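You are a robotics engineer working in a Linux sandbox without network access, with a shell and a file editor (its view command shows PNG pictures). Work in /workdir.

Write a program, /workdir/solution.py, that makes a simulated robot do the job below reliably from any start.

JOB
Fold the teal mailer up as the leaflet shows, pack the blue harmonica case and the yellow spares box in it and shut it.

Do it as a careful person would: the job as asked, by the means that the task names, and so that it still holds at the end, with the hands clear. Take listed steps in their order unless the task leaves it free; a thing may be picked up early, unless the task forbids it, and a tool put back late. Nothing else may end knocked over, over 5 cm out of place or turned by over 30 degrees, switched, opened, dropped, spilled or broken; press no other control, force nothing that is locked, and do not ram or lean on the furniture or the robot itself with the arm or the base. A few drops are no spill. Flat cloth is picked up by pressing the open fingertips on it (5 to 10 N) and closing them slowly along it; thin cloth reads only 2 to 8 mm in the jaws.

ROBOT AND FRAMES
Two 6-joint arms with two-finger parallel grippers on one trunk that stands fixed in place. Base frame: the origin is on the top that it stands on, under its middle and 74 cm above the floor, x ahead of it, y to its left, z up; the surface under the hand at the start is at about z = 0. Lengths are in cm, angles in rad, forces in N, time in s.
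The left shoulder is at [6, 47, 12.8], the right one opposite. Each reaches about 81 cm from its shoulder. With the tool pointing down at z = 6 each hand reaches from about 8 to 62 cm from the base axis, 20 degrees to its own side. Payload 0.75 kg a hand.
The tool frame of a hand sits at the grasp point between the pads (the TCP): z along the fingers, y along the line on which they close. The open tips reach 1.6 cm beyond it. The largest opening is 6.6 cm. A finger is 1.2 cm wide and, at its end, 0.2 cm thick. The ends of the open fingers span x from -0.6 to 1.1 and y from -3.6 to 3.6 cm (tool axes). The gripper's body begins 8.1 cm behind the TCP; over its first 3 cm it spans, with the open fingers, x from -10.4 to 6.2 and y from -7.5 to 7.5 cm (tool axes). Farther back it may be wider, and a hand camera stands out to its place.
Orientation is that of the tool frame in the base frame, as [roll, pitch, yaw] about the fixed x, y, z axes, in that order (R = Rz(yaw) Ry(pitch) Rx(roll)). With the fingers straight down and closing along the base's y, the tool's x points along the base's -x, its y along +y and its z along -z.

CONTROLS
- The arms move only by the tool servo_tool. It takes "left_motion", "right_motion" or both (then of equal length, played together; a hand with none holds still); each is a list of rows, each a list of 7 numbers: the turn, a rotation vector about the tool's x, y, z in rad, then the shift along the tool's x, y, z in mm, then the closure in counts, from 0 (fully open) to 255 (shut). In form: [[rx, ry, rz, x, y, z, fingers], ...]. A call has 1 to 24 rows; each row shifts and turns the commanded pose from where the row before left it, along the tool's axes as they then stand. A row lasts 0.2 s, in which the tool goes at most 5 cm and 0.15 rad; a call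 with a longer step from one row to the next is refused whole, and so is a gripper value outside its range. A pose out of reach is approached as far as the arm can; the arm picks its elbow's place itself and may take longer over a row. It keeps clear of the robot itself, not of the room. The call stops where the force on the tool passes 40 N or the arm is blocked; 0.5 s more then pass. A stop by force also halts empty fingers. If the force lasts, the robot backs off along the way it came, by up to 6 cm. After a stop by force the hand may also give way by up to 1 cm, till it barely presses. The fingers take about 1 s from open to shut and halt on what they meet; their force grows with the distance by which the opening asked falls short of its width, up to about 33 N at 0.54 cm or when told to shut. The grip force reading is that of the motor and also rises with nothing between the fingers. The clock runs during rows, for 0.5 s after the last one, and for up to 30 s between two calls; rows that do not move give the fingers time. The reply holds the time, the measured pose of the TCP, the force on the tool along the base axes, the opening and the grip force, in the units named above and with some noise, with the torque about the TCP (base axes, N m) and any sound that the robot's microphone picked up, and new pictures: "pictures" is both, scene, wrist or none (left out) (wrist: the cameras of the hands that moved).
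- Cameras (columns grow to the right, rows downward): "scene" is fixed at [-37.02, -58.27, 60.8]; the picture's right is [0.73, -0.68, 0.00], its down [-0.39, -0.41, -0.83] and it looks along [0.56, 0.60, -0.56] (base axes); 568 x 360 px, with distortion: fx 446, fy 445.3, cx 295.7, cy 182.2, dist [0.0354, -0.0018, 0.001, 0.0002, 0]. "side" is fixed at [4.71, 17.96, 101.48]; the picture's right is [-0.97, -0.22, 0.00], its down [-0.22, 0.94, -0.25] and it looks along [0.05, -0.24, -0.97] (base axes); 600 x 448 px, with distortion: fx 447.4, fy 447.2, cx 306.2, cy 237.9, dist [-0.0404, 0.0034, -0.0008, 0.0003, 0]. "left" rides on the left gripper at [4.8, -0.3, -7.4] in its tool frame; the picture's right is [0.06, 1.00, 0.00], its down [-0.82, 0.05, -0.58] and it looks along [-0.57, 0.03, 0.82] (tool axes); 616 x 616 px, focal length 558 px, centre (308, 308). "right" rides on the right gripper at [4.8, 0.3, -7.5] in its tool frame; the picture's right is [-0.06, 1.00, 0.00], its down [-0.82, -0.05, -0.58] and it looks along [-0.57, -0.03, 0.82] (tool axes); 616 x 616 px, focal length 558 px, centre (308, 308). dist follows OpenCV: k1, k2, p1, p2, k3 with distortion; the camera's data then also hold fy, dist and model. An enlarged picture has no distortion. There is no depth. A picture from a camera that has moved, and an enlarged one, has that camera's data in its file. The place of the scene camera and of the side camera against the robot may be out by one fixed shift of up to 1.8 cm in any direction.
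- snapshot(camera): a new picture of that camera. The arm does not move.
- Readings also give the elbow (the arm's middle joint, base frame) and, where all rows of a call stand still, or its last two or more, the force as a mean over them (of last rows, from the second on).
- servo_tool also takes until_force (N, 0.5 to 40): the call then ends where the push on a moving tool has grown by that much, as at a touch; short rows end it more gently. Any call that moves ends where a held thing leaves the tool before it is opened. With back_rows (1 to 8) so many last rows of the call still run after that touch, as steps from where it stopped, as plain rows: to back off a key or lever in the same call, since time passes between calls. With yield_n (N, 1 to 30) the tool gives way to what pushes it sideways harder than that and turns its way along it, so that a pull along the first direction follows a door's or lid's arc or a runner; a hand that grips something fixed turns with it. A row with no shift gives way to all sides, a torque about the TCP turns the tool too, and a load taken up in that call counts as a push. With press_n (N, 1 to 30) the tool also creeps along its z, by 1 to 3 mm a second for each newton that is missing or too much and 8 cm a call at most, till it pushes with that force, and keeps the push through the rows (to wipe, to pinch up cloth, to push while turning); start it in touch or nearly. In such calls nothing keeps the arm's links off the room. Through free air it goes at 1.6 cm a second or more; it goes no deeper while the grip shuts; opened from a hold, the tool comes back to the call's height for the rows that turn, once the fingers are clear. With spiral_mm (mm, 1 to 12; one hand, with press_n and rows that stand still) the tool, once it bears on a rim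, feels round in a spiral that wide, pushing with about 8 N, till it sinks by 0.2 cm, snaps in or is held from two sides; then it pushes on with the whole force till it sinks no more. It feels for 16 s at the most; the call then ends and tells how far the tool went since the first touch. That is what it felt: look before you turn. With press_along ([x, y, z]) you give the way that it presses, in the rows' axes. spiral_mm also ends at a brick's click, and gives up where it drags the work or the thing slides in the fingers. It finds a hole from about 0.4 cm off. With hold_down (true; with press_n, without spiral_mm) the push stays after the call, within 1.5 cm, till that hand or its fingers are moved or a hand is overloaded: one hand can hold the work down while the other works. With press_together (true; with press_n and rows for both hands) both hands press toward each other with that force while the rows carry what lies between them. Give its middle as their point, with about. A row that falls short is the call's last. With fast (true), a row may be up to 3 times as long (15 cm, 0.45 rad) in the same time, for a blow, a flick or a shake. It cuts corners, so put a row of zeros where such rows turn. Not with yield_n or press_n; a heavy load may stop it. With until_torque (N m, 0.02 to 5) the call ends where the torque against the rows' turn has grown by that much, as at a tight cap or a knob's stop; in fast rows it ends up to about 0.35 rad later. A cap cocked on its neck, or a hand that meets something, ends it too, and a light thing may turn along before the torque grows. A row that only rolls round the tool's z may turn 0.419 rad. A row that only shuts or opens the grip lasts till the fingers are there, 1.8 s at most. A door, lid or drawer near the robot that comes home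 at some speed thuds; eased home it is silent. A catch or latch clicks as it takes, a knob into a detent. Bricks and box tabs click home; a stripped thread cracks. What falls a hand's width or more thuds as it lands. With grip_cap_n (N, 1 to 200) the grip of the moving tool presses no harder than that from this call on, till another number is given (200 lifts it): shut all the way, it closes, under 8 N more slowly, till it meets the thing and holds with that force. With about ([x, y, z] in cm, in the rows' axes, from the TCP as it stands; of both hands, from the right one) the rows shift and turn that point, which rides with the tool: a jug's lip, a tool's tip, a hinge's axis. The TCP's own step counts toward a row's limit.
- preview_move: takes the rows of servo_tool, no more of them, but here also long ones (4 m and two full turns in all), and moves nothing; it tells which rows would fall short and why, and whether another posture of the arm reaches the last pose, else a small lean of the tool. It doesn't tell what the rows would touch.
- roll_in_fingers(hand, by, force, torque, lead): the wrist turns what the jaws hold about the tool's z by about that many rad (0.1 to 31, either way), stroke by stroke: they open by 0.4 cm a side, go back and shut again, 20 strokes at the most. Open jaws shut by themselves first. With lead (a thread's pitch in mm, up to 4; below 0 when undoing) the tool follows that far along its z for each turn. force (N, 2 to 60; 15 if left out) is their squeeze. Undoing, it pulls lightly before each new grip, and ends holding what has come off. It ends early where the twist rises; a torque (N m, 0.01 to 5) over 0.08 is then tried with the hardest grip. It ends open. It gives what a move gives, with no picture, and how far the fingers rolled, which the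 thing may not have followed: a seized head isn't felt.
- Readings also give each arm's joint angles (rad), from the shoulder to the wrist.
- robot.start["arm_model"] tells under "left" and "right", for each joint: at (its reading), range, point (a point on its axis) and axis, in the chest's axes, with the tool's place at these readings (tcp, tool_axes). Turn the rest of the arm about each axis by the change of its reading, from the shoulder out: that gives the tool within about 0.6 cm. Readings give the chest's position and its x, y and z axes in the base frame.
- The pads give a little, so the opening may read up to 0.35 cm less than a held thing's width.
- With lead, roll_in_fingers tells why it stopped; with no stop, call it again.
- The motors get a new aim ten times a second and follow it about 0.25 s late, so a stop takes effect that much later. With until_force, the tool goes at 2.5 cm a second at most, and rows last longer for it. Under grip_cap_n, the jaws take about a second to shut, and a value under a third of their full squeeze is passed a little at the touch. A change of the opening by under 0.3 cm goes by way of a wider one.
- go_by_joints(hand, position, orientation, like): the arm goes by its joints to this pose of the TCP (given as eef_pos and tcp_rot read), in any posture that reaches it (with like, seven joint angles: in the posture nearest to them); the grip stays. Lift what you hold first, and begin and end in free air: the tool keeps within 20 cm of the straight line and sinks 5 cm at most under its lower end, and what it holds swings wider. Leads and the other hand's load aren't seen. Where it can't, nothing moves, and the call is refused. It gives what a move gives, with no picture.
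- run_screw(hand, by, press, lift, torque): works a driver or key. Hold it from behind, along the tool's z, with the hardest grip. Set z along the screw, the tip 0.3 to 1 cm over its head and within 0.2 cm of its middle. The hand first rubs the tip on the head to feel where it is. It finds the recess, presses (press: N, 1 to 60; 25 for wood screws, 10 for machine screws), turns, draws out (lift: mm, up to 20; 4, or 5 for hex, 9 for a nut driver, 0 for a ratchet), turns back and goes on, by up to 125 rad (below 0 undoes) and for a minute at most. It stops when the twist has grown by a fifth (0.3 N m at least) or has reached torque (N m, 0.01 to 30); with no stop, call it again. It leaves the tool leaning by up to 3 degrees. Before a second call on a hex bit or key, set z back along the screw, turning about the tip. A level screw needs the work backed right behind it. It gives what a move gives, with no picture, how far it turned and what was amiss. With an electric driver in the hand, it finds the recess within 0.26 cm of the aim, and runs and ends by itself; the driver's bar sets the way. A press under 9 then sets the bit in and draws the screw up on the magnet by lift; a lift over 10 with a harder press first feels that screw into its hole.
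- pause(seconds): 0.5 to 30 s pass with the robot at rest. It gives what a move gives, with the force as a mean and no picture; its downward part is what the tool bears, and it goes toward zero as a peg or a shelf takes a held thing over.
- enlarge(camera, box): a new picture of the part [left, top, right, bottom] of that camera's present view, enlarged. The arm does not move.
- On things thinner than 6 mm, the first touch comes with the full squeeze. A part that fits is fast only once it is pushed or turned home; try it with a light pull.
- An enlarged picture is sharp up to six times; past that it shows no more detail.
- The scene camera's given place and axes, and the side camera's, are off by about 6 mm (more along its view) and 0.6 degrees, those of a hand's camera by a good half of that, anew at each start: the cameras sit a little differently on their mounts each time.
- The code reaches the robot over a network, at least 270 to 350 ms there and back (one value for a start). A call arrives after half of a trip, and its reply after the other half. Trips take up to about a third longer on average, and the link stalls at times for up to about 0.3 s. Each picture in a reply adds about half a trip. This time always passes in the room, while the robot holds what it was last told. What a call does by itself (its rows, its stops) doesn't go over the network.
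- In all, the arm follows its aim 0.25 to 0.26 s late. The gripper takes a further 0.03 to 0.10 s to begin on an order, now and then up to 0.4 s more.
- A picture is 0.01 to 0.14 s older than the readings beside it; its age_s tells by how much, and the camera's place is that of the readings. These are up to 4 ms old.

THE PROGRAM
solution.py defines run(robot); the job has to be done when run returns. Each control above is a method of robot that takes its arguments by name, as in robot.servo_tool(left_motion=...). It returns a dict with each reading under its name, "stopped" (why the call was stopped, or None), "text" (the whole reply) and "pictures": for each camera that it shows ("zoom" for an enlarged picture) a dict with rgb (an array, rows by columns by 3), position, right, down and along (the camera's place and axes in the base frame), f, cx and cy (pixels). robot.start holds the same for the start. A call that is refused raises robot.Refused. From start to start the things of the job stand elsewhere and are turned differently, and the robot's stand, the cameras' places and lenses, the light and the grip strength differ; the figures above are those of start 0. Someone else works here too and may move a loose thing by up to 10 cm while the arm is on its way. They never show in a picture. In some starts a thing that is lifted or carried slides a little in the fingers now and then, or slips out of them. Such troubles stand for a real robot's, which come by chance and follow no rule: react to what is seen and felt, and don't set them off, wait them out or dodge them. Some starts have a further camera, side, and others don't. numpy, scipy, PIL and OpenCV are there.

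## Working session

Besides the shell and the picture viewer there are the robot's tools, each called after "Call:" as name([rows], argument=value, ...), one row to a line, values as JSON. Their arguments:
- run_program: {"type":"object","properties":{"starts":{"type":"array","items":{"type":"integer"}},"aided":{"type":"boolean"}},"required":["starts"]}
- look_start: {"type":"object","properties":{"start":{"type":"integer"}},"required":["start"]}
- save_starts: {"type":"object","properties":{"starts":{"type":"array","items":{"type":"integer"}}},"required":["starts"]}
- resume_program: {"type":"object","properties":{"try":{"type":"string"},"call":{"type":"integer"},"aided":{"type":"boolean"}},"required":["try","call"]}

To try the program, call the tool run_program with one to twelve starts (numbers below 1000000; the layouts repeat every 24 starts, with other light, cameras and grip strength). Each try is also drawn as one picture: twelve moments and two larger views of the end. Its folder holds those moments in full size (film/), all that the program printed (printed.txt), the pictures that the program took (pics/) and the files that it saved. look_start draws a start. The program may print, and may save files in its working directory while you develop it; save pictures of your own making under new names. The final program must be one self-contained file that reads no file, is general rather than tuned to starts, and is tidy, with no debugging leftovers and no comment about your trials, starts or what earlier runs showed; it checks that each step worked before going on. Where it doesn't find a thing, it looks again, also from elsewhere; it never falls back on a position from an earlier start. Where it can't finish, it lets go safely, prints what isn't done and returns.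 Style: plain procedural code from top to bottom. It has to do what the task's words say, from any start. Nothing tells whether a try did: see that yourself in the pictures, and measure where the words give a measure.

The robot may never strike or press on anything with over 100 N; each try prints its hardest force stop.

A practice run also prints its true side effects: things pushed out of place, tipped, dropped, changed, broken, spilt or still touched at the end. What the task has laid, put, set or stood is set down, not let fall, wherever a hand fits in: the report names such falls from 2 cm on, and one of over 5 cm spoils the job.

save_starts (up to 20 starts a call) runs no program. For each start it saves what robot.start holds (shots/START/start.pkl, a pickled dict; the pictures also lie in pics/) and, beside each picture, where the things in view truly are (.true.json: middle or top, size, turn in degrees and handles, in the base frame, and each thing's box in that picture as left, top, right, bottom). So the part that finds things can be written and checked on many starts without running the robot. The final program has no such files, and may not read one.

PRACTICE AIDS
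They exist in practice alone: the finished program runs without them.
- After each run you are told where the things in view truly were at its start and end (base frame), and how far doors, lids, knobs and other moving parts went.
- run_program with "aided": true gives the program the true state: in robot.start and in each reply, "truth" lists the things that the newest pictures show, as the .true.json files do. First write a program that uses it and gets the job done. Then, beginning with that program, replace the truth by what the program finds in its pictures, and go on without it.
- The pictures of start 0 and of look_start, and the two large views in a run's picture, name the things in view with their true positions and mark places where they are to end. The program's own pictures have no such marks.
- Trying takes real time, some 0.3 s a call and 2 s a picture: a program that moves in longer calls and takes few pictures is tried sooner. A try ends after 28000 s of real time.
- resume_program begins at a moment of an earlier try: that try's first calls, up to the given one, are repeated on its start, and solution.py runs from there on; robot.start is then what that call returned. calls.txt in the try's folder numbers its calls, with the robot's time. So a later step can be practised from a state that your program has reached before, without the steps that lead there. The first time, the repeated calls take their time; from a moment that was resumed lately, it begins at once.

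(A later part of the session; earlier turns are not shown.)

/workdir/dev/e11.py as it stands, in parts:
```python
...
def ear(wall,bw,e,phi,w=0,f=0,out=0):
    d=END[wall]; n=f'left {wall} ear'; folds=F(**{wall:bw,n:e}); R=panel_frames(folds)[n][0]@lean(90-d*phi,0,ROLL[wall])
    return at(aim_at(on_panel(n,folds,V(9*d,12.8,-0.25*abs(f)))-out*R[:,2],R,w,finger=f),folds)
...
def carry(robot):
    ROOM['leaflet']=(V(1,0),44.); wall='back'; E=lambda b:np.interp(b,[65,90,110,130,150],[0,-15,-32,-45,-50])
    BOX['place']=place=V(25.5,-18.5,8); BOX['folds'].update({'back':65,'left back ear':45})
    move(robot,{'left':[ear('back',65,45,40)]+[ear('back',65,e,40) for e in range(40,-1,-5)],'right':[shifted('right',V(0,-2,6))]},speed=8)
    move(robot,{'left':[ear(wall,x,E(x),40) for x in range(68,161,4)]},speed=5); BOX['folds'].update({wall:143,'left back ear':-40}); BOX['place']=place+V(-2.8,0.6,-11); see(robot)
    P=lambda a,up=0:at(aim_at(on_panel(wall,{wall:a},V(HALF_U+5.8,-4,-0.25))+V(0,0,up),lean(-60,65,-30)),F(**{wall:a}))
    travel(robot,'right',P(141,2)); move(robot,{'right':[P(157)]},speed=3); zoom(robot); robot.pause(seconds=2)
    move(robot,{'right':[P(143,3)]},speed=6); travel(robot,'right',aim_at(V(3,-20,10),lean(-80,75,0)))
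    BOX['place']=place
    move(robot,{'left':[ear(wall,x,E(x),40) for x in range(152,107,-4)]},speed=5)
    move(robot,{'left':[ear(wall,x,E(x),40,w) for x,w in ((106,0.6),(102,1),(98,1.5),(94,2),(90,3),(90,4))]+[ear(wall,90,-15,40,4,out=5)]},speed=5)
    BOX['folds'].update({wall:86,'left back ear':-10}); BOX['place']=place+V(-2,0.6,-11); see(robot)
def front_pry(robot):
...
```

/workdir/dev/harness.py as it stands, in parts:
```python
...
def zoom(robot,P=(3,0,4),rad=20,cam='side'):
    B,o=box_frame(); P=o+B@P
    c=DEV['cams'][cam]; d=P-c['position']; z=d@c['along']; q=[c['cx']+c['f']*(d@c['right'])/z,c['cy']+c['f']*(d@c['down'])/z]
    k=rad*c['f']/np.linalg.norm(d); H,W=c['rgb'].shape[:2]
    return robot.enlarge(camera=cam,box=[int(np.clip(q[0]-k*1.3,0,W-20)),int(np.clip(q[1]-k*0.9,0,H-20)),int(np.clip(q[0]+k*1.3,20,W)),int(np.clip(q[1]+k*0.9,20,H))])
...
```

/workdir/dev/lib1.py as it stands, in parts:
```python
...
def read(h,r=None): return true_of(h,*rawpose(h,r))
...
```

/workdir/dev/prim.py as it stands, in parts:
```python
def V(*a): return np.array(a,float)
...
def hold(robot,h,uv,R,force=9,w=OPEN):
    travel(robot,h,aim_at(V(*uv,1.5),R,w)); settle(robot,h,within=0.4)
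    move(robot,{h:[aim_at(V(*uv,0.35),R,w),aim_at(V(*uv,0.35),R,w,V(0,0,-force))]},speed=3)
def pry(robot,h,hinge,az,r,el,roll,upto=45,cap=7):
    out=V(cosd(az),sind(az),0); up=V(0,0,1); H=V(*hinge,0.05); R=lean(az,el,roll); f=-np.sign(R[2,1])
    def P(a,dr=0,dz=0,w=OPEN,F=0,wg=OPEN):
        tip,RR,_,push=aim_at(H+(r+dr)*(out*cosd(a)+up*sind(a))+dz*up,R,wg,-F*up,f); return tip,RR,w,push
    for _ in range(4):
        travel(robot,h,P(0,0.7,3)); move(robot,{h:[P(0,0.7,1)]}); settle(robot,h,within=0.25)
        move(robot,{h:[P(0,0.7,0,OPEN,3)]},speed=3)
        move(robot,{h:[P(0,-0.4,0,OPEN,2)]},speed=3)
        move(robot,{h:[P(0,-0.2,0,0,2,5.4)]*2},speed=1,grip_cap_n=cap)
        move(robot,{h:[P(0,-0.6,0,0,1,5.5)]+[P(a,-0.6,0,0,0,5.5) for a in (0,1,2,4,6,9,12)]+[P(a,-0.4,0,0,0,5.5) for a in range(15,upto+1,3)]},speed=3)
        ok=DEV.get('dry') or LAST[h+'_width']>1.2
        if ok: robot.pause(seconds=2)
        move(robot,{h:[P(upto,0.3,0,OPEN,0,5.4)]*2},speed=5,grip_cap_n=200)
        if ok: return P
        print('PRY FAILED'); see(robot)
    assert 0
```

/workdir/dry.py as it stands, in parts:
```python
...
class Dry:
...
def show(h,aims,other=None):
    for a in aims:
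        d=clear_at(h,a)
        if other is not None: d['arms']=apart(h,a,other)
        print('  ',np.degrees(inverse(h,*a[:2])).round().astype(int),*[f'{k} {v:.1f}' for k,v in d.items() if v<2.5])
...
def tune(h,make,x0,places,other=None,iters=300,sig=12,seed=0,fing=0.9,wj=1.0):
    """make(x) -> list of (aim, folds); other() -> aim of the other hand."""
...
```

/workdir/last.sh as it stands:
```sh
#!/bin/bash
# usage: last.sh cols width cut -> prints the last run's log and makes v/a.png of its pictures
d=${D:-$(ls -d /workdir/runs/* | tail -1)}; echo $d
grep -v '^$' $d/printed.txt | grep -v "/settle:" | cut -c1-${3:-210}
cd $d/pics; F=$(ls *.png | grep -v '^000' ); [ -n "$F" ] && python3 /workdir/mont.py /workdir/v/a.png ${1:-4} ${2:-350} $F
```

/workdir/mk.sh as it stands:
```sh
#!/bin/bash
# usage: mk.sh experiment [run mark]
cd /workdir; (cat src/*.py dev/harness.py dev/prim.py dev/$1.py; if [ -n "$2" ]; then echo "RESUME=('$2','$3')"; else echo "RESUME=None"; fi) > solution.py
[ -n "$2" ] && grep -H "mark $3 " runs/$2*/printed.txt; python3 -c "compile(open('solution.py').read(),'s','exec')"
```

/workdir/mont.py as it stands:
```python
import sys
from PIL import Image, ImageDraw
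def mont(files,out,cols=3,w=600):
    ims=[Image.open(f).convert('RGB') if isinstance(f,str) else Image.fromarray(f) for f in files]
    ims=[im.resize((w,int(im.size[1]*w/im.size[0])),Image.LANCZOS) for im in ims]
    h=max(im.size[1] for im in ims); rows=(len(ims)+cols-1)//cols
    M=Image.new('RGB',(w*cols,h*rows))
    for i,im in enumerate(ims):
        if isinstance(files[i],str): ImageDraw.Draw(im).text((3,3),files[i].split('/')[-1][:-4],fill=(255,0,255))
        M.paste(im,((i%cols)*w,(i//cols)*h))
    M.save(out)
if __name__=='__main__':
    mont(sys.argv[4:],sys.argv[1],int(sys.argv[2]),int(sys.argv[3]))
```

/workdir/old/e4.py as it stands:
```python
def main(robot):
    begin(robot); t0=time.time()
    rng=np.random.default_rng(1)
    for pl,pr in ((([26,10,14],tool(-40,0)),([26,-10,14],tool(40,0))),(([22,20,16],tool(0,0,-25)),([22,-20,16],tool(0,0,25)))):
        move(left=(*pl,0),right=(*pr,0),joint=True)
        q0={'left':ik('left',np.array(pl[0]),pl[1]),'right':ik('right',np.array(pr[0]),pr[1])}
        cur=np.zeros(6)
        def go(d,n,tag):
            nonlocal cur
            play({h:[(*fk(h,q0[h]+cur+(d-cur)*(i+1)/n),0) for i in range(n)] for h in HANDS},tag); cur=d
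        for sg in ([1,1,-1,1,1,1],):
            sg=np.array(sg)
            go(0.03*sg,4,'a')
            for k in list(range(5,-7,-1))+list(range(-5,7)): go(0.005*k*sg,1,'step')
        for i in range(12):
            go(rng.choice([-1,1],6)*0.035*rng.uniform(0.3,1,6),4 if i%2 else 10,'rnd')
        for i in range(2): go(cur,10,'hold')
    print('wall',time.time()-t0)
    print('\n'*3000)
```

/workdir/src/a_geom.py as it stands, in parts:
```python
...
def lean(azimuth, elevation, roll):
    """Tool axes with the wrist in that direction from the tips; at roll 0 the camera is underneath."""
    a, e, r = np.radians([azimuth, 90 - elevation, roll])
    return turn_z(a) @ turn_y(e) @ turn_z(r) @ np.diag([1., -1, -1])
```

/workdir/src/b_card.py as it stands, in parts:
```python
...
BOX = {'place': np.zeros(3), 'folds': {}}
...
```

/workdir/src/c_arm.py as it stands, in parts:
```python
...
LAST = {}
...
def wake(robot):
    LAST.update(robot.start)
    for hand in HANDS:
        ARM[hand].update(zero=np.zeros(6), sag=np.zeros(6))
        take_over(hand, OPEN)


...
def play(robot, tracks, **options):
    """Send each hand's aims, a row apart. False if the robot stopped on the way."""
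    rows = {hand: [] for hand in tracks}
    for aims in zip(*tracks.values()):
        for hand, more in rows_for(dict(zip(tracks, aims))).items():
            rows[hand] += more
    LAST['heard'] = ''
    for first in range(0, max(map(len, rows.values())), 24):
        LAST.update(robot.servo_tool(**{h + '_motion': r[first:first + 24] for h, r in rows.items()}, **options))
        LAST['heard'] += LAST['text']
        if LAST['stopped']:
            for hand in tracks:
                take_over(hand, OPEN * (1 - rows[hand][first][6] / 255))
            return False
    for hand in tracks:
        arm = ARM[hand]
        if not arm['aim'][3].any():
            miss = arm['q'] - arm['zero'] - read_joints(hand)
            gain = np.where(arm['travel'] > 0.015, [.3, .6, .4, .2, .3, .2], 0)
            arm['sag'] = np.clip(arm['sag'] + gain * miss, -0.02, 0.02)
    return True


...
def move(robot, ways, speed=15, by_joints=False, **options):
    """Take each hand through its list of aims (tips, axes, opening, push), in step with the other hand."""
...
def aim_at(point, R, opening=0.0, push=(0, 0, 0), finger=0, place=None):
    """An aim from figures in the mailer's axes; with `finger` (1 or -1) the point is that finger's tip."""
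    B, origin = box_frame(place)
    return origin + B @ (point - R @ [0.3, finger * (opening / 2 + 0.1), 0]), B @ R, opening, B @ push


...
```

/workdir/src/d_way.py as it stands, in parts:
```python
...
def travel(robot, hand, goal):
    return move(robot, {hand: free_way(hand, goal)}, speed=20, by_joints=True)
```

```bash
cd /workdir && sed -i 's#grep -v "/settle:"#grep -vE "/settle:|/travel:.* w [0-9.]* *$"#' last.sh && ./last.sh 6 280 170
```

```text
/workdir/runs/027_start9
29 t=52.5 carry:524 | l 7.1 12.7 3.3 e -0 -1 1 F -9 10 4 w 0.25 | r -6.5 -17.7 13.1 e -0 -1 1 F 3 2 -9 w 0.00 
30 t=58.1 carry:525 | l 3.5 11.8 3.7 e 3 0 4 F 3 -2 8 w 0.28 
31 t=None see/zoom:445 side box[22.3, -18.1, 0.2] yaw-3 tilt1 BW=142 LBE=-44 RBE=-9
33 t=63.5 carry:527 | r 0.8 -3.6 3.6 e 4 4 9 F 4 -8 26 w 0.00 
34 t=None carry/zoom:445 side box[22.2, -18.0, 0.2] yaw-3 BW=147 LBE=-44 RBE=-22
35 t=66.9 carry:527
36 t=68.6 carry:528 | r 1.0 -4.1 6.4 e -2 -1 -4 F 0 2 -10 w 0.00 
38 t=74.5 carry:530 | l 5.8 12.6 3.3 e -2 1 -5 F 2 -3 6 w 0.20 
39 t=77.8 carry:531 | l 7.5 16.4 6.3 e 1 0 -4 F 9 -13 -6 w 4.03 
40 t=None see/zoom:445 side box[19.8, -15.1, 0.2] yaw-20 BW=88 LBE=-8 RBE=-16
=== mark carry at call 40
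41 t=80.9 front_pry:535 | l 3.2 9.9 0.9 e -1 1 0 F -6 12 4 w 6.61 
42 t=82.6 front_pry:536 | l 2.7 9.6 0.7 e 2 -1 3 F 5 -5 15 w 6.61 
43 t=None see/zoom:445 side box[19.8, -15.1, 0.2] yaw-20 BW=88 LBE=-4 RBE=-16
45 t=91.7 pry/travel:397 | r -10.6 6.8 4.4 e -1 -2 2 F -0 2 5 w 6.61 right hand out of reach, approached as far as the arm can: row 8 (row 8: the arm would meet the robot
46 t=92.7 front_pry/pry:485 | r -10.6 6.8 4.2 e -1 -2 20 F 0 -0 5 w 6.61 right hand out of reach, approached as far as the arm can: row 1 (row 1: the arm would meet the r
50 t=97.0 front_pry/pry:486 | r -10.6 6.7 4.1 e -2 -3 29 F -1 2 5 w 6.61 right hand out of reach, approached as far as the arm can: row 1 (row 1: the arm would meet the r
51 t=98.3 front_pry/pry:487 | r -10.3 7.9 6.7 e -9 9 54 F -0 1 -8 w 6.61 
52 t=100.2 front_pry/pry:488 | r -11.4 6.9 8.6 e -13 -1 76 F 1 -16 -2 w 3.16 
53 t=104.8 front_pry/pry:489 | r -9.8 7.0 13.6 e -20 0 77 F -0 1 -8 w 0.00 
54 t=106.2 front_pry/pry:492 | r -9.7 7.2 14.2 e -13 2 78 F -0 1 -8 w 5.91 
PRY FAILED
55 t=None see/zoom:445 side box[19.8, -15.1, 0.2] yaw-20 BW=88 LBE=-4 RBE=-16
57 t=109.4 front_pry/pry:485 | r -10.7 6.8 10.1 e -3 -2 79 F -0 2 5 w 6.58 
61 t=115.1 front_pry/pry:486 | r -10.6 6.5 9.1 e -1 -5 79 F -1 2 5 w 6.58 
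62 t=116.3 front_pry/pry:487 | r -9.4 6.9 9.1 e -1 -1 79 F -2 15 -1 w 6.58 
63 t=118.3 front_pry/pry:488 | r -10.2 6.8 8.9 e -0 -2 79 F 0 -14 -1 w 2.83 
64 t=122.9 front_pry/pry:489 | r -8.6 7.3 13.9 e -7 3 80 F 0 1 -9 w 0.00 
65 t=124.2 front_pry/pry:492 | r -9.2 7.3 14.7 e -8 3 83 F 0 -2 -7 w 6.33 
PRY FAILED
66 t=None see/zoom:445 side box[19.8, -15.1, 0.2] yaw-20 BW=88 LBE=-4 RBE=-16
68 t=127.5 front_pry/pry:485 | r -10.5 6.8 10.3 e -1 -2 81 F 0 -2 3 w 6.61 
72 t=132.8 front_pry/pry:486 | r -9.7 6.9 9.3 e 8 -1 81 F -1 4 6 w 6.61 
73 t=134.1 front_pry/pry:487 | r -8.9 7.1 9.4 e 5 1 82 F -1 7 -5 w 6.61 
74 t=136.0 front_pry/pry:488 | r -10.1 7.0 9.4 e -0 -0 84 F 0 -16 -4 w 3.22 
75 t=140.7 front_pry/pry:489 | r -8.7 7.4 14.3 e -8 4 84 F 0 2 -8 w 0.00 
76 t=141.9 front_pry/pry:492 | r -9.2 7.4 15.1 e -8 4 87 F 1 -3 -8 w 5.52 
PRY FAILED
77 t=None see/zoom:445 side box[19.8, -15.1, 0.2] yaw-20 BW=88 LBE=-4 RBE=-15
79 t=145.2 front_pry/pry:485 | r -10.6 7.0 10.9 e -2 0 86 F -1 0 6 w 6.55 
83 t=151.0 front_pry/pry:486 | r -9.5 6.8 9.5 e 9 -2 83 F -0 1 6 w 6.55 
84 t=152.3 front_pry/pry:487 | r -8.9 7.0 9.5 e 5 -0 83 F -1 14 -1 w 6.55 
85 t=154.4 front_pry/pry:488 | r -10.2 6.9 9.3 e -1 -1 83 F -0 -14 -2 w 2.44 
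86 t=159.1 front_pry/pry:489 | r -8.7 7.4 14.3 e -9 4 84 F -1 1 -8 w 0.08 
87 t=160.9 front_pry/pry:492 | r -9.3 7.4 15.0 e -9 4 86 F 0 -2 -8 w 6.61 
PRY FAILED
88 t=None see/zoom:445 side box[19.8, -15.1, 0.2] yaw-20 BW=88 LBE=-4 RBE=-15
Traceback (most recent call last):
  File "solution.py", line 461, in run
    f(robot); mark(robot,f.__name__)
    ~^^^^^^^
  File "solution.py", line 537, in front_pry
    pry(robot,'right',(-HALF_U,7),180,7.3,70,-90,45,cap=12); BOX['folds']['front']=23; see(robot)
    ~~~^^^^^^^^^^^^^^^^^^^^^^^^^^^^^^^^^^^^^^^^^^^^^^^^^^^^
  File "solution.py", line 495, in pry
    assert 0
           ^
AssertionError
```

```bash
cd /workdir && grep -m1 -A0 "out of reach" runs/027*/printed.txt | cut -c60-500; python3 - <<'E'
s=open('src/c_arm.py').read()
s=s.replace("if LAST['stopped']:\n","if LAST['stopped'] or 'out of reach' in LAST['text']:\n")
open('src/c_arm.py','w').write(s)
s=open('dev/e11.py').read()
s=s.replace("    move(robot,{'left':[ear(wall,x,E(x),40) for x in range(152,107,-4)]},speed=5)\n","    move(robot,{'left':[ear(wall,x,E(x),40) for x in range(152,127,-4)]},speed=5,grip_cap_n=10); zoom(robot)\n    move(robot,{'left':[ear(wall,x,E(x),40) for x in range(124,107,-4)]},speed=5,grip_cap_n=4); zoom(robot)\n")
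s=s.replace("[ear(wall,90,-15,40,4,out=5)]},speed=5)","[ear(wall,90,-15,40,4,out=5)]},speed=5,grip_cap_n=200)").replace("V(25.5,-18.5,8)","V(27,-18.5,8)")
open('dev/e11.py','w').write(s)
s=open('dev/prim.py').read()
s=s.replace("range(4):","range(2):")
open('dev/prim.py','w').write(s)
E
./mk.sh e11 016 back_up
```

```text
 5 w 6.61 right hand out of reach, approached as far as the arm can: row 8 (row 8: the arm would meet the robot's body; short by 0.4 cm and 0.0 rad)
runs/016_start9/printed.txt:=== mark back_up at call 28
```

Call:
resume_program(try="016_start9", call=28, aided=true)

```text
start 9: the program ran to its end; ended at 122 s after 35 calls; force stops 0; side effects: harp mailer is still touched; harp mailer back is still touched; harp mailer left back ear is still touched; picture: runs/028_start9/film.png
truly, at the start (base frame, cm): teal mailer middle [12.3, -14.1, 0.2], turned -93.0 degrees; blue harmonica case middle [12.8, 26.3, 1.8], turned -109.0 degrees; teal mailer inside top [12.7, -14.2, 0.3], turned -93.0 degrees; yellow spares box middle [6.0, 28.7, 1.3], turned -109.0 degrees; teal mailer left lid wing middle [31.2, -3.1, 0.2], turned to 0.0 degrees (shut 90.0, open 0.0); teal mailer lid middle [30.7, -15.0, 0.2], turned to -0.0 degrees (shut 90.0, open 0.0); teal mailer tuck flap middle [39.5, -15.5, 0.2], turned to -0.0 degrees (shut 90.0, open 0.0); teal mailer left back ear middle [22.0, -2.1, 0.2], turned to 0.0 degrees (shut 90.0, open 0.0); mailer leaflet middle [55.9, -16.1, 13.3], turned -106.0 degrees; teal mailer back wall middle [21.6, -14.6, 0.2], turned to -0.0 degrees (shut 90.0, open 0.0); teal mailer right lid wing middle [30.1, -26.9, 0.2], turned to 0.0 degrees (shut 90.0, open 0.0); teal mailer left outer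 wall middle [13.0, -0.2, 0.2], turned to -0.0 degrees (shut 90.0, open 0.0); teal mailer right back ear middle [20.8, -27.1, 0.2], turned to 0.0 degrees (shut 90.0, open 0.0); teal mailer left wall top middle [13.2, 3.8, 0.2], turned to 0.0 degrees (shut 90.0, open 0.0); teal mailer left inner wall middle [13.4, 7.7, 0.2], turned to 0.0 degrees (shut 90.0, open 0.0); red patch lead middle [41.2, 24.2, 0.3]
truly, at the end (base frame, cm): teal mailer middle [22.7, -15.7, 0.2], turned -104.0 degrees; blue harmonica case middle [12.8, 26.3, 1.8], turned -109.0 degrees; teal mailer inside top [23.1, -15.8, 0.3], turned -104.0 degrees; yellow spares box middle [6.0, 28.7, 1.3], turned -109.0 degrees; teal mailer left back ear middle [31.2, -5.0, 3.7], turned to 0.6 degrees (shut 90.0, open 0.0); teal mailer left outer wall middle [26.2, -2.2, 0.2], turned to 0.8 degrees (shut 90.0, open 0.0); teal mailer left wall top middle [27.2, 1.7, 0.2], turned to -0.0 degrees (shut 90.0, open 0.0); teal mailer left front ear middle [17.5, -1.4, 2.0], turned to 0.0 degrees (shut 90.0, open 0.0); teal mailer front wall middle [14.3, -13.5, 2.1], turned to 31.5 degrees (shut 90.0, open 0.0); teal mailer left inner wall middle [28.2, 5.5, 0.3], turned to -0.0 degrees (shut 90.0, open 0.0); teal mailer left lid wing middle [30.8, -5.5, 12.9], turned to 1.2 degrees (shut 90.0, open 0.0); teal mailer back wall middle [28.1, -17.1, 3.8], turned to 91.3 degrees (shut 90.0, open 0.0); teal mailer lid middle [27.9, -17.0, 13.0], turned to 0.2 degrees (shut 90.0, open 0.0); teal mailer tuck flap middle [27.7, -17.0, 21.7], turned to -0.0 degrees (shut 90.0, open 0.0); teal mailer right front ear middle [11.2, -25.7, 2.0], turned to 0.1 degrees (shut 90.0, open 0.0); teal mailer right back ear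 middle [25.6, -29.3, 3.7], turned to -14.5 degrees (shut 90.0, open 0.0)
truly, parts that move: teal mailer left lid wing turns from 90 (shut) to 0 (open) degrees: 0 at the start, 0 to 1.4 on the way, 1.2 at the end; teal mailer lid turns from 90 (shut) to 0 (open) degrees: -0 at the start, -0 to 0.3 on the way, 0.2 at the end; teal mailer tuck flap turns from 90 (shut) to 0 (open) degrees: -0 at the start, -0 to -0 on the way, -0 at the end; teal mailer left back ear turns from 90 (shut) to 0 (open) degrees: 0 at the start, -44.7 to 44 on the way, 0.6 at the end; teal mailer back wall turns from 90 (shut) to 0 (open) degrees: -0 at the start, -0 to 149.2 on the way, 91.3 at the end; teal mailer right lid wing turns from 90 (shut) to 0 (open) degrees: 0 at the start, 0 to 0.2 on the way, 0.2 at the end; teal mailer left outer wall turns from 90 (shut) to 0 (open) degrees: -0 at the start, -0 to 2.3 on the way, 0.8 at the end; teal mailer right back ear turns from 90 (shut) to 0 (open) degrees: 0 at the start, -31.4 to 0.1 on the way, -14.5 at the end
```

```bash
cd /workdir && ./last.sh 6 280 150 | sed 's/t=None //; s/ side box/ /' | grep -E "zoom|mark|pry|PRY|stop|reach|roll|Error|lick"
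```

```text
31 see/zoom:445 [23.9, -18.1, 0.3] yaw-3 tilt1 BW=142 LBE=-44 RBE=-9
34 carry/zoom:445 [23.6, -18.0, 0.2] yaw-3 BW=147 LBE=-44 RBE=-22
39 carry/zoom:445 [21.8, -16.5, 0.2] yaw-15 BW=118 LBE=-25 RBE=-15
41 carry/zoom:445 [21.9, -15.4, 0.2] yaw-20 tilt1 BW=104 LBE=-5 RBE=-15
43 see/zoom:445 [21.7, -15.3, 0.2] yaw-18 BW=88 LBE=-9 RBE=-15
=== mark carry at call 43
44 t=83.3 front_pry:536 | l 3.2 9.9 0.9 e -1 1 0 F -7 13 5 w 6.61 
45 t=85.0 front_pry:537 | l 2.8 9.8 0.7 e 3 0 3 F 8 -8 15 w 6.61 
46 see/zoom:445 [21.7, -15.3, 0.2] yaw-18 BW=88 LBE=-2 RBE=-15
49 t=95.4 front_pry/pry:485 | r -10.4 7.1 2.1 e 1 1 -1 F -1 2 7 w 6.61 
50 t=96.6 front_pry/pry:486 | r -10.4 7.0 1.2 e 1 0 0 F -2 0 12 w 6.52 
51 t=97.9 front_pry/pry:487 | r -10.0 7.1 1.2 e -6 1 -0 F -5 16 2 w 6.61 
52 t=100.1 front_pry/pry:488 | r -11.4 7.0 0.7 e -12 -0 -3 F -6 -10 0 w 3.30 
53 t=105.3 front_pry/pry:489 | r -9.0 6.9 5.8 e -12 -1 -1 F -7 0 -6 w 0.28 
54 t=106.5 front_pry/pry:492 | r -8.3 7.1 6.5 e 1 1 1 F 2 -4 -7 w 6.55 
PRY FAILED
55 see/zoom:445 [23.0, -15.5, 0.2] yaw-16 BW=92 FW=23 LBE=3 RBE=-14
57 t=109.7 front_pry/pry:485 | r -10.2 7.0 2.3 e 2 0 1 F -1 2 5 w 6.55 
58 t=111.3 front_pry/pry:486 | r -10.2 7.0 1.2 e 2 -0 -0 F -2 -2 12 w 6.50 
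59 t=112.6 front_pry/pry:487 | r -9.7 7.0 1.2 e -4 0 -0 F -2 15 -2 w 6.58 
60 t=114.7 front_pry/pry:488 | r -9.9 7.0 0.8 e 2 0 -2 F -1 -10 4 w 3.08 
61 t=119.4 front_pry/pry:489 | r -7.7 6.7 4.4 e 1 -3 -15 F 1 5 -21 w 0.25 
62 t=121.1 front_pry/pry:492 | r -8.5 7.2 7.0 e -1 2 6 F 1 2 -8 w 6.61 
PRY FAILED
63 see/zoom:445 [22.7, -15.7, 0.2] yaw-14 BW=91 FW=32 RBE=-14
    f(robot); mark(robot,f.__name__)
  File "solution.py", line 538, in front_pry
    pry(robot,'right',(-HALF_U,7),180,7.3,70,-90,45,cap=12); BOX['folds']['front']=23; see(robot)
  File "solution.py", line 495, in pry
AssertionError
```

```bash
cd /workdir && cat > /tmp/s.py <<'E'
from dry import *
wake(Dry(9)); BOX['place']=V(26,-18.5,2)
for tab in (([65,118,135,150,160],[0,0,-20,-42,-50]),([65,105,125,140,160],[0,0,-10,-28,-48])):
    print(tab); show('left',[ear('back',b,np.interp(b,*tab),40) for b in (65,80,95,105,112,118,125,130,135,142,150,160)])
E
python3 - < /tmp/s.py
```

```text
([65, 118, 135, 150, 160], [0, 0, -20, -42, -50])
   [ 48  38  86  70  48 -75] leaf 1.2 card 1.5
   [ 53  32  93  71  35 -85] card 1.5
   [  57   28  100   79   20 -102] card 1.5
   [  61   27  104   99   12 -128] card 1.5 q5 1.0
   [  64   27  107  139    9 -172] card 1.5 q5 0.5 lim 0.6
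   [ 66  27 108 177  11 148] card 1.5 q5 0.9 lim -0.3
   [ 65  27 108 166   8 148] card 1.5 q5 0.4 lim 1.6
   [ 65  27 106 157   6 149] card 1.6 q5 -0.0
   [ 66  26 105 140   2 159] card 1.7 q5 -0.6
   [ 67  27 101  -4   7 -68] card 2.0 q5 0.2
   [ 69  28  95 -18  18 -65] q5 2.1
   [ 73  30  93 -37  25 -55]
([65, 105, 125, 140, 160], [0, 0, -10, -28, -48])
   [ 48  38  86  70  48 -75] leaf 1.2 card 1.5
   [ 53  32  93  71  35 -85] card 1.5
   [  57   28  100   79   20 -102] card 1.5
   [  61   27  104   99   12 -128] card 1.5 q5 1.0
   [  62   27  105  112   10 -148] card 1.4 q5 0.7
   [  63   27  106  127    8 -168] card 1.5 q5 0.4 lim 1.2
   [ 65  27 107 151   7 161] card 1.5 q5 0.2 lim 2.4
   [ 65  26 105 131   4 173] card 1.6 q5 -0.2 lim 0.3
   [  65   26  104   71    3 -133] card 1.7 q5 -0.6
   [ 67  27 101  -5   6 -66] card 2.0 q5 0.1
   [ 69  27  99 -29  13 -52] q5 1.2
   [ 73  29  94 -41  23 -50]
```

```bash
cd /workdir && python3 - <<'E'
s=open('dev/e11.py').read()
s=s.replace("travel(robot,'right',aim_at(V(3,-20,10),lean(-80,75,0)))","hold(robot,'right',(1,-17.3),lean(-75,60,-15),11,0)").replace("V(27,-18.5,8)","V(27.3,-18,8)")
s=s.replace("""    BOX['place']=place
""","""    BOX['place']=place+V(-1,0.2,-4)
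""").replace("BOX['place']=place+V(-2,0.6,-11)","BOX['place']=place+V(-3,0.6,-11)")
open('dev/e11.py','w').write(s)
s=open('dev/prim.py').read()
s=s.replace("_width']>1.2","_width']>0.12")
open('dev/prim.py','w').write(s)
E
./mk.sh e11 && timeout 500 python3 dry.py 9 -v | cut -c1-200 | sed -n '/mark back_up/,/mark front_pry/p' | head -16
cat > /tmp/s.py <<'E'
from dry import *
wake(Dry(9))
tune('right',lambda x:[(aim_at(V(1,-17.3,0.35),lean(*x)),{'back':b,'right back ear':-15}) for b in (85,105,125,147)],(-75,60,-15),[(23,-17,-8),(25.5,-18,3)])
E
python3 - < /tmp/s.py
```

```text
=== mark back_up at call 20
t=48 carry:524 lq[ 49 34 93 76 42 -77] rq[ 2 -26 137 26 85 -124] 
t=54 carry:525 lq[ 74 30 93 -42 29 -45] 
t=57 carry/travel:397 rq[ 37 -2 127 31 55 -68] 
t=59 carry:527 rq[ 38 2 131 34 48 -73] 
t=61 carry:528 rq[ 37 -3 126 30 56 -67] 
t=63 hold/travel:397 rq[ 5 -8 148 40 51 -110] r -elbow -2.59 @7/7
t=64 carry/hold:479 rq[ 5 -6 149 41 49 -113] r -elbow -2.60 @2/3
t=67 carry:530 lq[ 59 31 86 27 36 -100] 
t=69 carry:531 lq[ 54 32 88 52 39 -105] 
t=72 carry:532 lq[ 47 26 98 65 43 -99] 
=== mark carry at call 36
t=75 front_pry:536 lq[ 59 34 98 88 24 -109] l card 0.76 block-left wing@7/9
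t=76 front_pry:537 lq[ 60 34 99 92 24 -112] l table 1.06 cam@3/4
t=82 pry/travel:397 rq[ 89 12 111 -23 60 -166] r -elbow -2.61 @1/34; r base 1.98 rail@3/34
t=85 pry/travel:397  
2.3 [-50, 50, 10]
   (23, -17, -8) 2.0card 1.4card 2.2fing 2.2fing
   (25.5, -18, 3) 2.0card 1.4card 2.2fing 2.2fing
   q [   3   12  130   32   69 -160] [   3   12  130   32   69 -160] [   3   12  130   32   69 -160]
```

```bash
cd /workdir && sed -i 's/(1,-17.3),lean(-75,60,-15)/(1,-17.3),lean(-55,52,0)/' dev/e11.py && ./mk.sh e11 016 back_up; cat > brief.sh <<'E'
#!/bin/bash
# usage: brief.sh [extra pattern] [cols] [width]
/workdir/last.sh ${2:-6} ${3:-280} 190 | sed 's/t=None //; s/ side box/ /; s#/zoom:[0-9]*##' | grep -E "runs/|\] yaw|mark|PRY|stop|reach|Error|line |lick|thud${1:+|$1}"
E
chmod +x brief.sh
```

```text
runs/016_start9/printed.txt:=== mark back_up at call 28
```

Call:
resume_program(try="016_start9", call=28, aided=true)

```text
start 9: the program ran to its end; ended at 300 s after 115 calls; force stops 4, the hardest at 40 N; side effects: white dish was pushed out of place; picture: runs/029_start9/film.png
truly, at the start (base frame, cm): teal mailer middle [12.3, -14.1, 0.2], turned -93.0 degrees; blue harmonica case middle [12.8, 26.3, 1.8], turned -109.0 degrees; teal mailer inside top [12.7, -14.2, 0.3], turned -93.0 degrees; yellow spares box middle [6.0, 28.7, 1.3], turned -109.0 degrees; teal mailer left lid wing middle [31.2, -3.1, 0.2], turned to 0.0 degrees (shut 90.0, open 0.0); teal mailer lid middle [30.7, -15.0, 0.2], turned to -0.0 degrees (shut 90.0, open 0.0); teal mailer tuck flap middle [39.5, -15.5, 0.2], turned to -0.0 degrees (shut 90.0, open 0.0); teal mailer left back ear middle [22.0, -2.1, 0.2], turned to 0.0 degrees (shut 90.0, open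 0.0); mailer leaflet middle [55.9, -16.1, 13.3], turned -106.0 degrees; teal mailer back wall middle [21.6, -14.6, 0.2], turned to -0.0 degrees (shut 90.0, open 0.0); teal mailer right lid wing middle [30.1, -26.9, 0.2], turned to 0.0 degrees (shut 90.0, open 0.0); teal mailer left outer wall middle [13.0, -0.2, 0.2], turned to -0.0 degrees (shut 90.0, open 0.0); teal mailer right back ear middle [20.8, -27.1, 0.2], turned to 0.0 degrees (shut 90.0, open 0.0); teal mailer left wall top middle [13.2, 3.8, 0.2], turned to 0.0 degrees (shut 90.0, open 0.0); teal mailer left inner wall middle [13.4, 7.7, 0.2], turned to 0.0 degrees (shut 90.0, open 0.0); red patch lead middle [41.2, 24.2, 0.3]
truly, at the end (base frame, cm): teal mailer middle [29.0, -30.3, 0.2], turned -80.0 degrees; blue harmonica case middle [12.8, 26.3, 1.8], turned -109.0 degrees; teal mailer inside top [29.4, -30.3, 0.3], turned -80.0 degrees; yellow spares box middle [6.0, 28.7, 1.3], turned -109.0 degrees; teal mailer left front ear middle [22.6, -21.0, 4.3], turned to 81.8 degrees (shut 90.0, open 0.0); teal mailer left inner wall middle [25.1, -8.9, 1.3], turned to 4.2 degrees (shut 90.0, open 0.0); teal mailer left wall top middle [25.8, -12.6, 0.2], turned to 12.1 degrees (shut 90.0, open 0.0); teal mailer front wall middle [22.1, -31.6, 3.5], turned to 68.3 degrees (shut 90.0, open 0.0); teal mailer left back ear middle [30.6, -19.6, 3.9], turned to 83.2 degrees (shut 90.0, open 0.0); teal mailer left outer wall middle [26.5, -16.6, 0.2], turned to 0.0 degrees (shut 90.0, open 0.0); teal mailer back wall middle [34.9, -29.3, 3.8], turned to 84.2 degrees (shut 90.0, open 0.0); teal mailer left lid wing middle [31.4, -17.8, 12.6], turned to 1.3 degrees (shut 90.0, open 0.0); teal mailer lid middle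 [33.5, -29.5, 12.6], turned to 24.3 degrees (shut 90.0, open 0.0); teal mailer right front ear middle [24.0, -43.9, 3.3], turned to -7.3 degrees (shut 90.0, open 0.0); teal mailer tuck flap middle [30.8, -30.0, 21.0], turned to -0.0 degrees (shut 90.0, open 0.0); teal mailer right outer wall middle [31.4, -44.1, 0.2], turned to 0.0 degrees (shut 90.0, open 0.0)
truly, parts that move: teal mailer left lid wing turns from 90 (shut) to 0 (open) degrees: 0 at the start, -1.8 to 1.4 on the way, 1.3 at the end; teal mailer lid turns from 90 (shut) to 0 (open) degrees: -0 at the start, -0.1 to 24.7 on the way, 24.3 at the end; teal mailer tuck flap turns from 90 (shut) to 0 (open) degrees: -0 at the start, -0 to -0 on the way, -0 at the end; teal mailer left back ear turns from 90 (shut) to 0 (open) degrees: 0 at the start, -44.8 to 147.1 on the way, 83.2 at the end; teal mailer back wall turns from 90 (shut) to 0 (open) degrees: -0 at the start, -0 to 149.5 on the way, 84.2 at the end; teal mailer right lid wing turns from 90 (shut) to 0 (open) degrees: 0 at the start, 0 to 49.9 on the way, 40.9 at the end; teal mailer left outer wall turns from 90 (shut) to 0 (open) degrees: -0 at the start, -0.1 to 12.2 on the way, 0 at the end; teal mailer right back ear turns from 90 (shut) to 0 (open) degrees: 0 at the start, -32.4 to 0.1 on the way, -10.8 at the end
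```

```bash
cd /workdir && ./brief.sh roll
```

```text
/workdir/runs/029_start9
31 see [24.1, -17.6, 0.3] yaw-3 tilt1 BW=142 LBE=-44 RBE=-9
34 carry [23.9, -17.5, 0.2] yaw-4 BW=147 LBE=-44 RBE=-22
40 carry [23.8, -17.4, 0.2] yaw-3 BW=116 LBE=-34 RBE=-15
42 carry [23.9, -17.4, 0.3] yaw-3 tilt1 BW=100 LBE=-20 RBE=-15 RWT=2
44 see [23.9, -17.4, 0.2] yaw-3 BW=88 LBE=-17 RBE=-15 RWT=2
=== mark carry at call 44
48 see [23.9, -17.4, 0.2] yaw-3 BW=88 LBE=-2 RBE=-15 RWT=2
PRY FAILED
57 see [26.7, -16.8, 0.2] yaw7 BW=90 FW=15 LBE=-9 LLW=-2 RBE=-15
63 t=121.5 front_pry/pry:489 | r -8.7 6.9 4.3 e -9 -1 -17 F 1 3 -16 w 0.36 right hand out of reach, approached as far as the arm can: row 16 (row 16: joint 6 at its end (1 is at the shoulder
65 t=125.5 front_pry/pry:492 | r -8.7 7.3 6.0 e -4 3 -4 F 1 2 -12 w 6.61 right hand out of reach, approached as far as the arm can: row 2 (row 2: joint 6 at its end (1 is at the shoulder); s
66 see [25.8, -17.1, 0.2] yaw7 BW=89 FW=44 LBE=-9 LLW=-2 RLW=50
=== mark front_pry at call 66
71 see [25.7, -16.5, 0.2] yaw8 BW=88 FW=32 LBE=-9 LLW=-2 RLW=50
77 front_up [25.8, -16.5, 0.2] yaw8 BW=88 FW=146 LBE=-9 LFE=-21 RFE=-21 RLW=50
79 see [25.8, -16.5, 0.2] yaw8 BW=88 FW=84 LBE=-9 LFE=-7 RFE=-7 RLW=50
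=== mark front_up at call 79
85 see [25.5, -16.3, 0.2] yaw8 BW=64 FW=80 LBE=-9 RBE=-11 RFE=-7 RLW=42
89 sweep [25.5, -16.3, 0.2] yaw8 BW=64 FW=80 LBE=147 LFE=-7 L=25 RBE=-11 RFE=-7
91 see [25.5, -16.3, 0.2] yaw8 BW=64 FW=80 LBE=84 LFE=-7 RBE=-11 RFE=-7
95 sweep [25.5, -16.2, 0.2] yaw8 BW=65 FW=67 LBE=84 LFE=145 RBE=-11 RFE=-7 RLW=41
97 see [25.5, -16.2, 0.2] yaw8 BW=65 FW=67 LBE=84 LFE=82 RBE=-11 RFE=-7 RLW=41
=== mark left_ears at call 97
101 see [25.5, -16.2, 0.2] yaw8 BW=68 FW=67 LFE=82 RBE=-11 RFE=-7 RLW=41
112 raise_side [25.6, -16.2, 0.2] yaw8 BW=69 FW=67 LIW=4 LWT=12 L=25 RBE=-11 RFE=-7 RLW=41
113 t=242.5 raise_side:571 | l -1.1 23.7 3.6 e 4 87 -39 F 1 -1 7 w 0.00 stopped in row 6 (left hand): the force on the tool passed its limit at 40 N (the readings are from after the stop); t
114 raise_side [25.7, -16.7, 0.2] yaw8 BW=69 FW=67 LFE=82 LIW=12 LWT=24 RBE=-11 RFE=-7 RLW=41
116 raise_side [28.4, -29.8, 0.2] yaw10 BW=75 FW=68 LBE=83 LFE=82 LIW=14 LOW=3 LWT=28 L=24 RBE=-11 RFE=-7
118 see [28.4, -29.8, 0.2] yaw10 BW=75 FW=68 LBE=83 LFE=82 LIW=4 LWT=12 L=24 RBE=-11 RFE=-7
=== mark raise_side at call 118
121 nudge [28.4, -29.7, 0.2] yaw10 BW=84 FW=68 LBE=83 LFE=82 LIW=4 LWT=12 L=24 RFE=-7
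126 nudge [28.4, -29.7, 0.2] yaw10 BW=85 FW=68 LBE=83 LFE=82 LIW=4 LWT=12 L=24 RFE=-7
128 see [28.4, -29.7, 0.2] yaw10 BW=85 FW=68 LBE=83 LFE=82 LIW=4 LWT=12 L=24 RFE=-7
=== mark nudge at call 128
131 t=287.5 roll:586 | l -1.1 12.1 5.3 e 4 40 -27 F 7 -18 0 w 6.61 stopped in row 11 (left hand): the force on the tool passed its limit at 40 N (the readings are from after the stop) (hand 
132 roll [28.8, -30.1, 0.2] yaw10 BW=84 FW=68 LBE=83 LFE=82 LIW=4 LWT=12 L=24 RFE=-7
133 t=289.6 roll:587 | l -0.8 12.0 5.1 e 7 47 1 F 6 -14 3 w 6.41 stopped in row 4 (left hand): the force on the tool passed its limit at 40 N (the readings are from after the stop) (hand on 
134 roll [28.9, -30.3, 0.2] yaw10 BW=84 FW=68 LBE=83 LFE=82 LIW=4 LWT=12 L=24 RFE=-7
135 t=291.6 roll:588 | l -0.6 11.8 5.2 e 9 26 18 F 7 -17 5 w 5.88 stopped in row 4 (left hand): the force on the tool passed its limit at 40 N (the readings are from after the stop) (hand on
136 roll [29.0, -30.4, 0.2] yaw10 BW=84 FW=68 LBE=83 LFE=82 LIW=4 LWT=12 L=24 RFE=-7
137 t=295.1 roll:589 | l -3.0 19.9 2.1 e -15 99 -12 F -1 6 -1 w 0.95 
138 roll [29.0, -30.3, 0.2] yaw10 BW=84 FW=68 LBE=83 LFE=82 LIW=4 LWT=12 L=24 RFE=-7
139 t=296.8 roll:590 | l -3.0 19.8 2.7 e -15 98 -6 F -2 9 -1 w 0.00 
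140 roll [29.0, -30.3, 0.2] yaw10 BW=84 FW=68 LBE=83 LFE=82 LIW=4 LWT=12 L=24 RFE=-7
141 t=298.7 roll:591 | l -3.0 19.8 2.8 e -15 98 -5 F -1 5 -1 w 4.00 
142 see [29.0, -30.3, 0.2] yaw10 BW=84 FW=68 LBE=83 LFE=82 LIW=4 LWT=12 L=24 RFE=-7
143 roll scene box[29.0, -30.3, 0.2] yaw10 BW=84 FW=68 LBE=83 LFE=82 LIW=4 LWT=12 L=24 RFE=-7
=== mark roll at call 143
```

```bash
cd /workdir && grep -v '^$' runs/029*/printed.txt | sed -n '/mark carry/,/mark front_pry/p;/mark front_up/,/^85 /p;/^101 /,/^113 /p' | grep -v settle | cut -c1-130; ls runs/029*/pics/*.png | head -20 | xargs -n1 basename | tr '\n' ' '; cd runs/029*/pics; python3 /workdir/mont.py /workdir/v/a.png 4 400 $(ls *.png | sed -n '7,14p')
```

```text
=== mark carry at call 44
45 t=85.9 front_pry:536 | l 3.5 10.1 0.9 e 2 3 0 F -6 12 5 w 6.61 
47 t=88.9 front_pry:537 | l 2.8 9.7 0.7 e 3 -1 3 F 4 -5 14 w 6.61 
48 t=None see/zoom:445 side box[23.9, -17.4, 0.2] yaw-3 BW=88 LBE=-2 RBE=-15 RWT=2
49 t=95.4 pry/travel:397 | r -9.4 -7.6 10.9 e 10 -146 67 F 1 12 2 w 6.58 
50 t=97.4 pry/travel:397 | r -10.4 6.9 4.3 e 0 -1 1 F -1 -11 2 w 6.58 
51 t=98.5 front_pry/pry:485 | r -10.3 7.2 2.2 e 2 2 -1 F -1 2 5 w 6.58 
52 t=99.8 front_pry/pry:486 | r -10.3 7.1 1.2 e 1 1 0 F -2 -1 14 w 6.52 
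53 t=101.2 front_pry/pry:487 | r -10.2 7.2 1.2 e -9 2 -0 F -12 2 16 w 6.61 
54 t=103.4 front_pry/pry:488 | r -11.1 7.2 0.6 e -9 2 -4 F -10 -7 4 w 3.30 
55 t=108.2 front_pry/pry:489 | r -8.0 7.3 5.8 e -1 3 -1 F -1 1 -10 w 0.00 
56 t=109.4 front_pry/pry:492 | r -8.4 7.3 6.6 e -0 3 2 F 2 6 -8 w 6.55 
PRY FAILED
57 t=None see/zoom:445 side box[26.7, -16.8, 0.2] yaw7 BW=90 FW=15 LBE=-9 LLW=-2 RBE=-15
58 t=111.8 pry/travel:397 | r -10.4 7.0 4.1 e 1 -0 -1 F 0 7 -2 w 6.61 
59 t=112.8 front_pry/pry:485 | r -10.5 7.0 2.3 e -0 0 1 F -0 1 6 w 6.61 
60 t=114.2 front_pry/pry:486 | r -10.5 6.9 1.2 e -0 -1 -0 F -4 4 17 w 6.55 
61 t=115.4 front_pry/pry:487 | r -9.7 7.1 1.2 e -3 1 0 F -8 -13 12 w 6.61 
62 t=117.4 front_pry/pry:488 | r -10.2 7.1 0.8 e -1 1 -2 F -2 -1 5 w 3.25 
63 t=121.5 front_pry/pry:489 | r -8.7 6.9 4.3 e -9 -1 -17 F 1 3 -16 w 0.36 right hand out of reach, approached as far as the arm c
64 t=124.3 front_pry/pry:491
65 t=125.5 front_pry/pry:492 | r -8.7 7.3 6.0 e -4 3 -4 F 1 2 -12 w 6.61 right hand out of reach, approached as far as the arm can
66 t=None see/zoom:445 side box[25.8, -17.1, 0.2] yaw7 BW=89 FW=44 LBE=-9 LLW=-2 RLW=50
=== mark front_pry at call 66
=== mark front_up at call 79
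80 t=159.2 left_ears/travel:397 | l 9.7 16.2 4.2 e 1 4 2 F -9 11 3 w 0.00 
81 t=165.4 left_ears/travel:397 | r -8.8 -1.2 15.5 e -61 57 67 F 0 3 -9 w 1.99 
82 t=171.1 left_ears/travel:397 | r -2.7 -6.6 8.9 e -2 -1 -1 F -1 0 10 w 1.99 
83 t=173.2 left_ears:561 | r -1.0 -6.3 1.1 e -2 2 -1 F 1 2 8 w 1.99 
84 t=176.1 left_ears:562 | r -0.8 -6.3 0.3 e -0 2 -0 F 1 -3 18 w 6.52 
85 t=None see/zoom:445 side box[25.5, -16.3, 0.2] yaw8 BW=64 FW=80 LBE=-9 RBE=-11 RFE=-7 RLW=42
101 t=None see/zoom:445 side box[25.5, -16.2, 0.2] yaw8 BW=68 FW=67 LFE=82 RBE=-11 RFE=-7 RLW=41
102 t=219.5 pry/travel:397 | l -1.5 22.8 4.6 e 0 -1 4 F 1 -4 7 w 6.55 
103 t=220.5 raise_side/pry:485 | l -1.4 22.8 2.4 e 1 -1 2 F 1 -3 7 w 6.55 
104 t=221.8 raise_side/pry:486 | l -1.5 23.1 1.1 e -0 1 -1 F 1 -3 18 w 6.58 
105 t=223.2 raise_side/pry:487 | l -1.4 22.5 1.1 e 1 7 -1 F -8 25 12 w 6.61 
106 t=225.4 raise_side/pry:488 | l -1.5 23.1 0.9 e 0 5 -1 F 1 -1 2 w 5.32 
107 t=230.2 raise_side/pry:489 | l -1.5 20.5 5.7 e 0 2 -1 F -4 14 0 w 2.30 
108 t=233.1 raise_side/pry:491
109 t=234.9 raise_side/pry:492 | l -1.5 21.0 6.2 e -0 1 -1 F 4 -14 -3 w 6.55 
110 t=237.9 raise_side:570 | l -1.4 26.9 5.5 e 1 -1 5 F 6 -10 -2 w 0.00 
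111 t=239.8 raise_side:570 | l -1.4 26.2 1.2 e 1 0 2 F 1 -2 4 w 0.00 
112 t=None raise_side/zoom:445 side box[25.6, -16.2, 0.2] yaw8 BW=69 FW=67 LIW=4 LWT=12 L=25 RBE=-11 RFE=-7 RLW=41
113 t=242.5 raise_side:571 | l -1.1 23.7 3.6 e 4 87 -39 F 1 -1 7 w 0.00 stopped in row 6 (left hand): the force on the tool passed
037_zoom.png 042_zoom.png 046_zoom.png 053_zoom.png 056_zoom.png 058_zoom.png 063_zoom.png 075_zoom.png 086_zoom.png 092_zoom.png 100_zoom.png 102_zoom.png 110_zoom.png 115_zoom.png 117_zoom.png 122_zoom.png 124_zoom.png 130_zoom.png 142_zoom.png 145_zoom.png 
```

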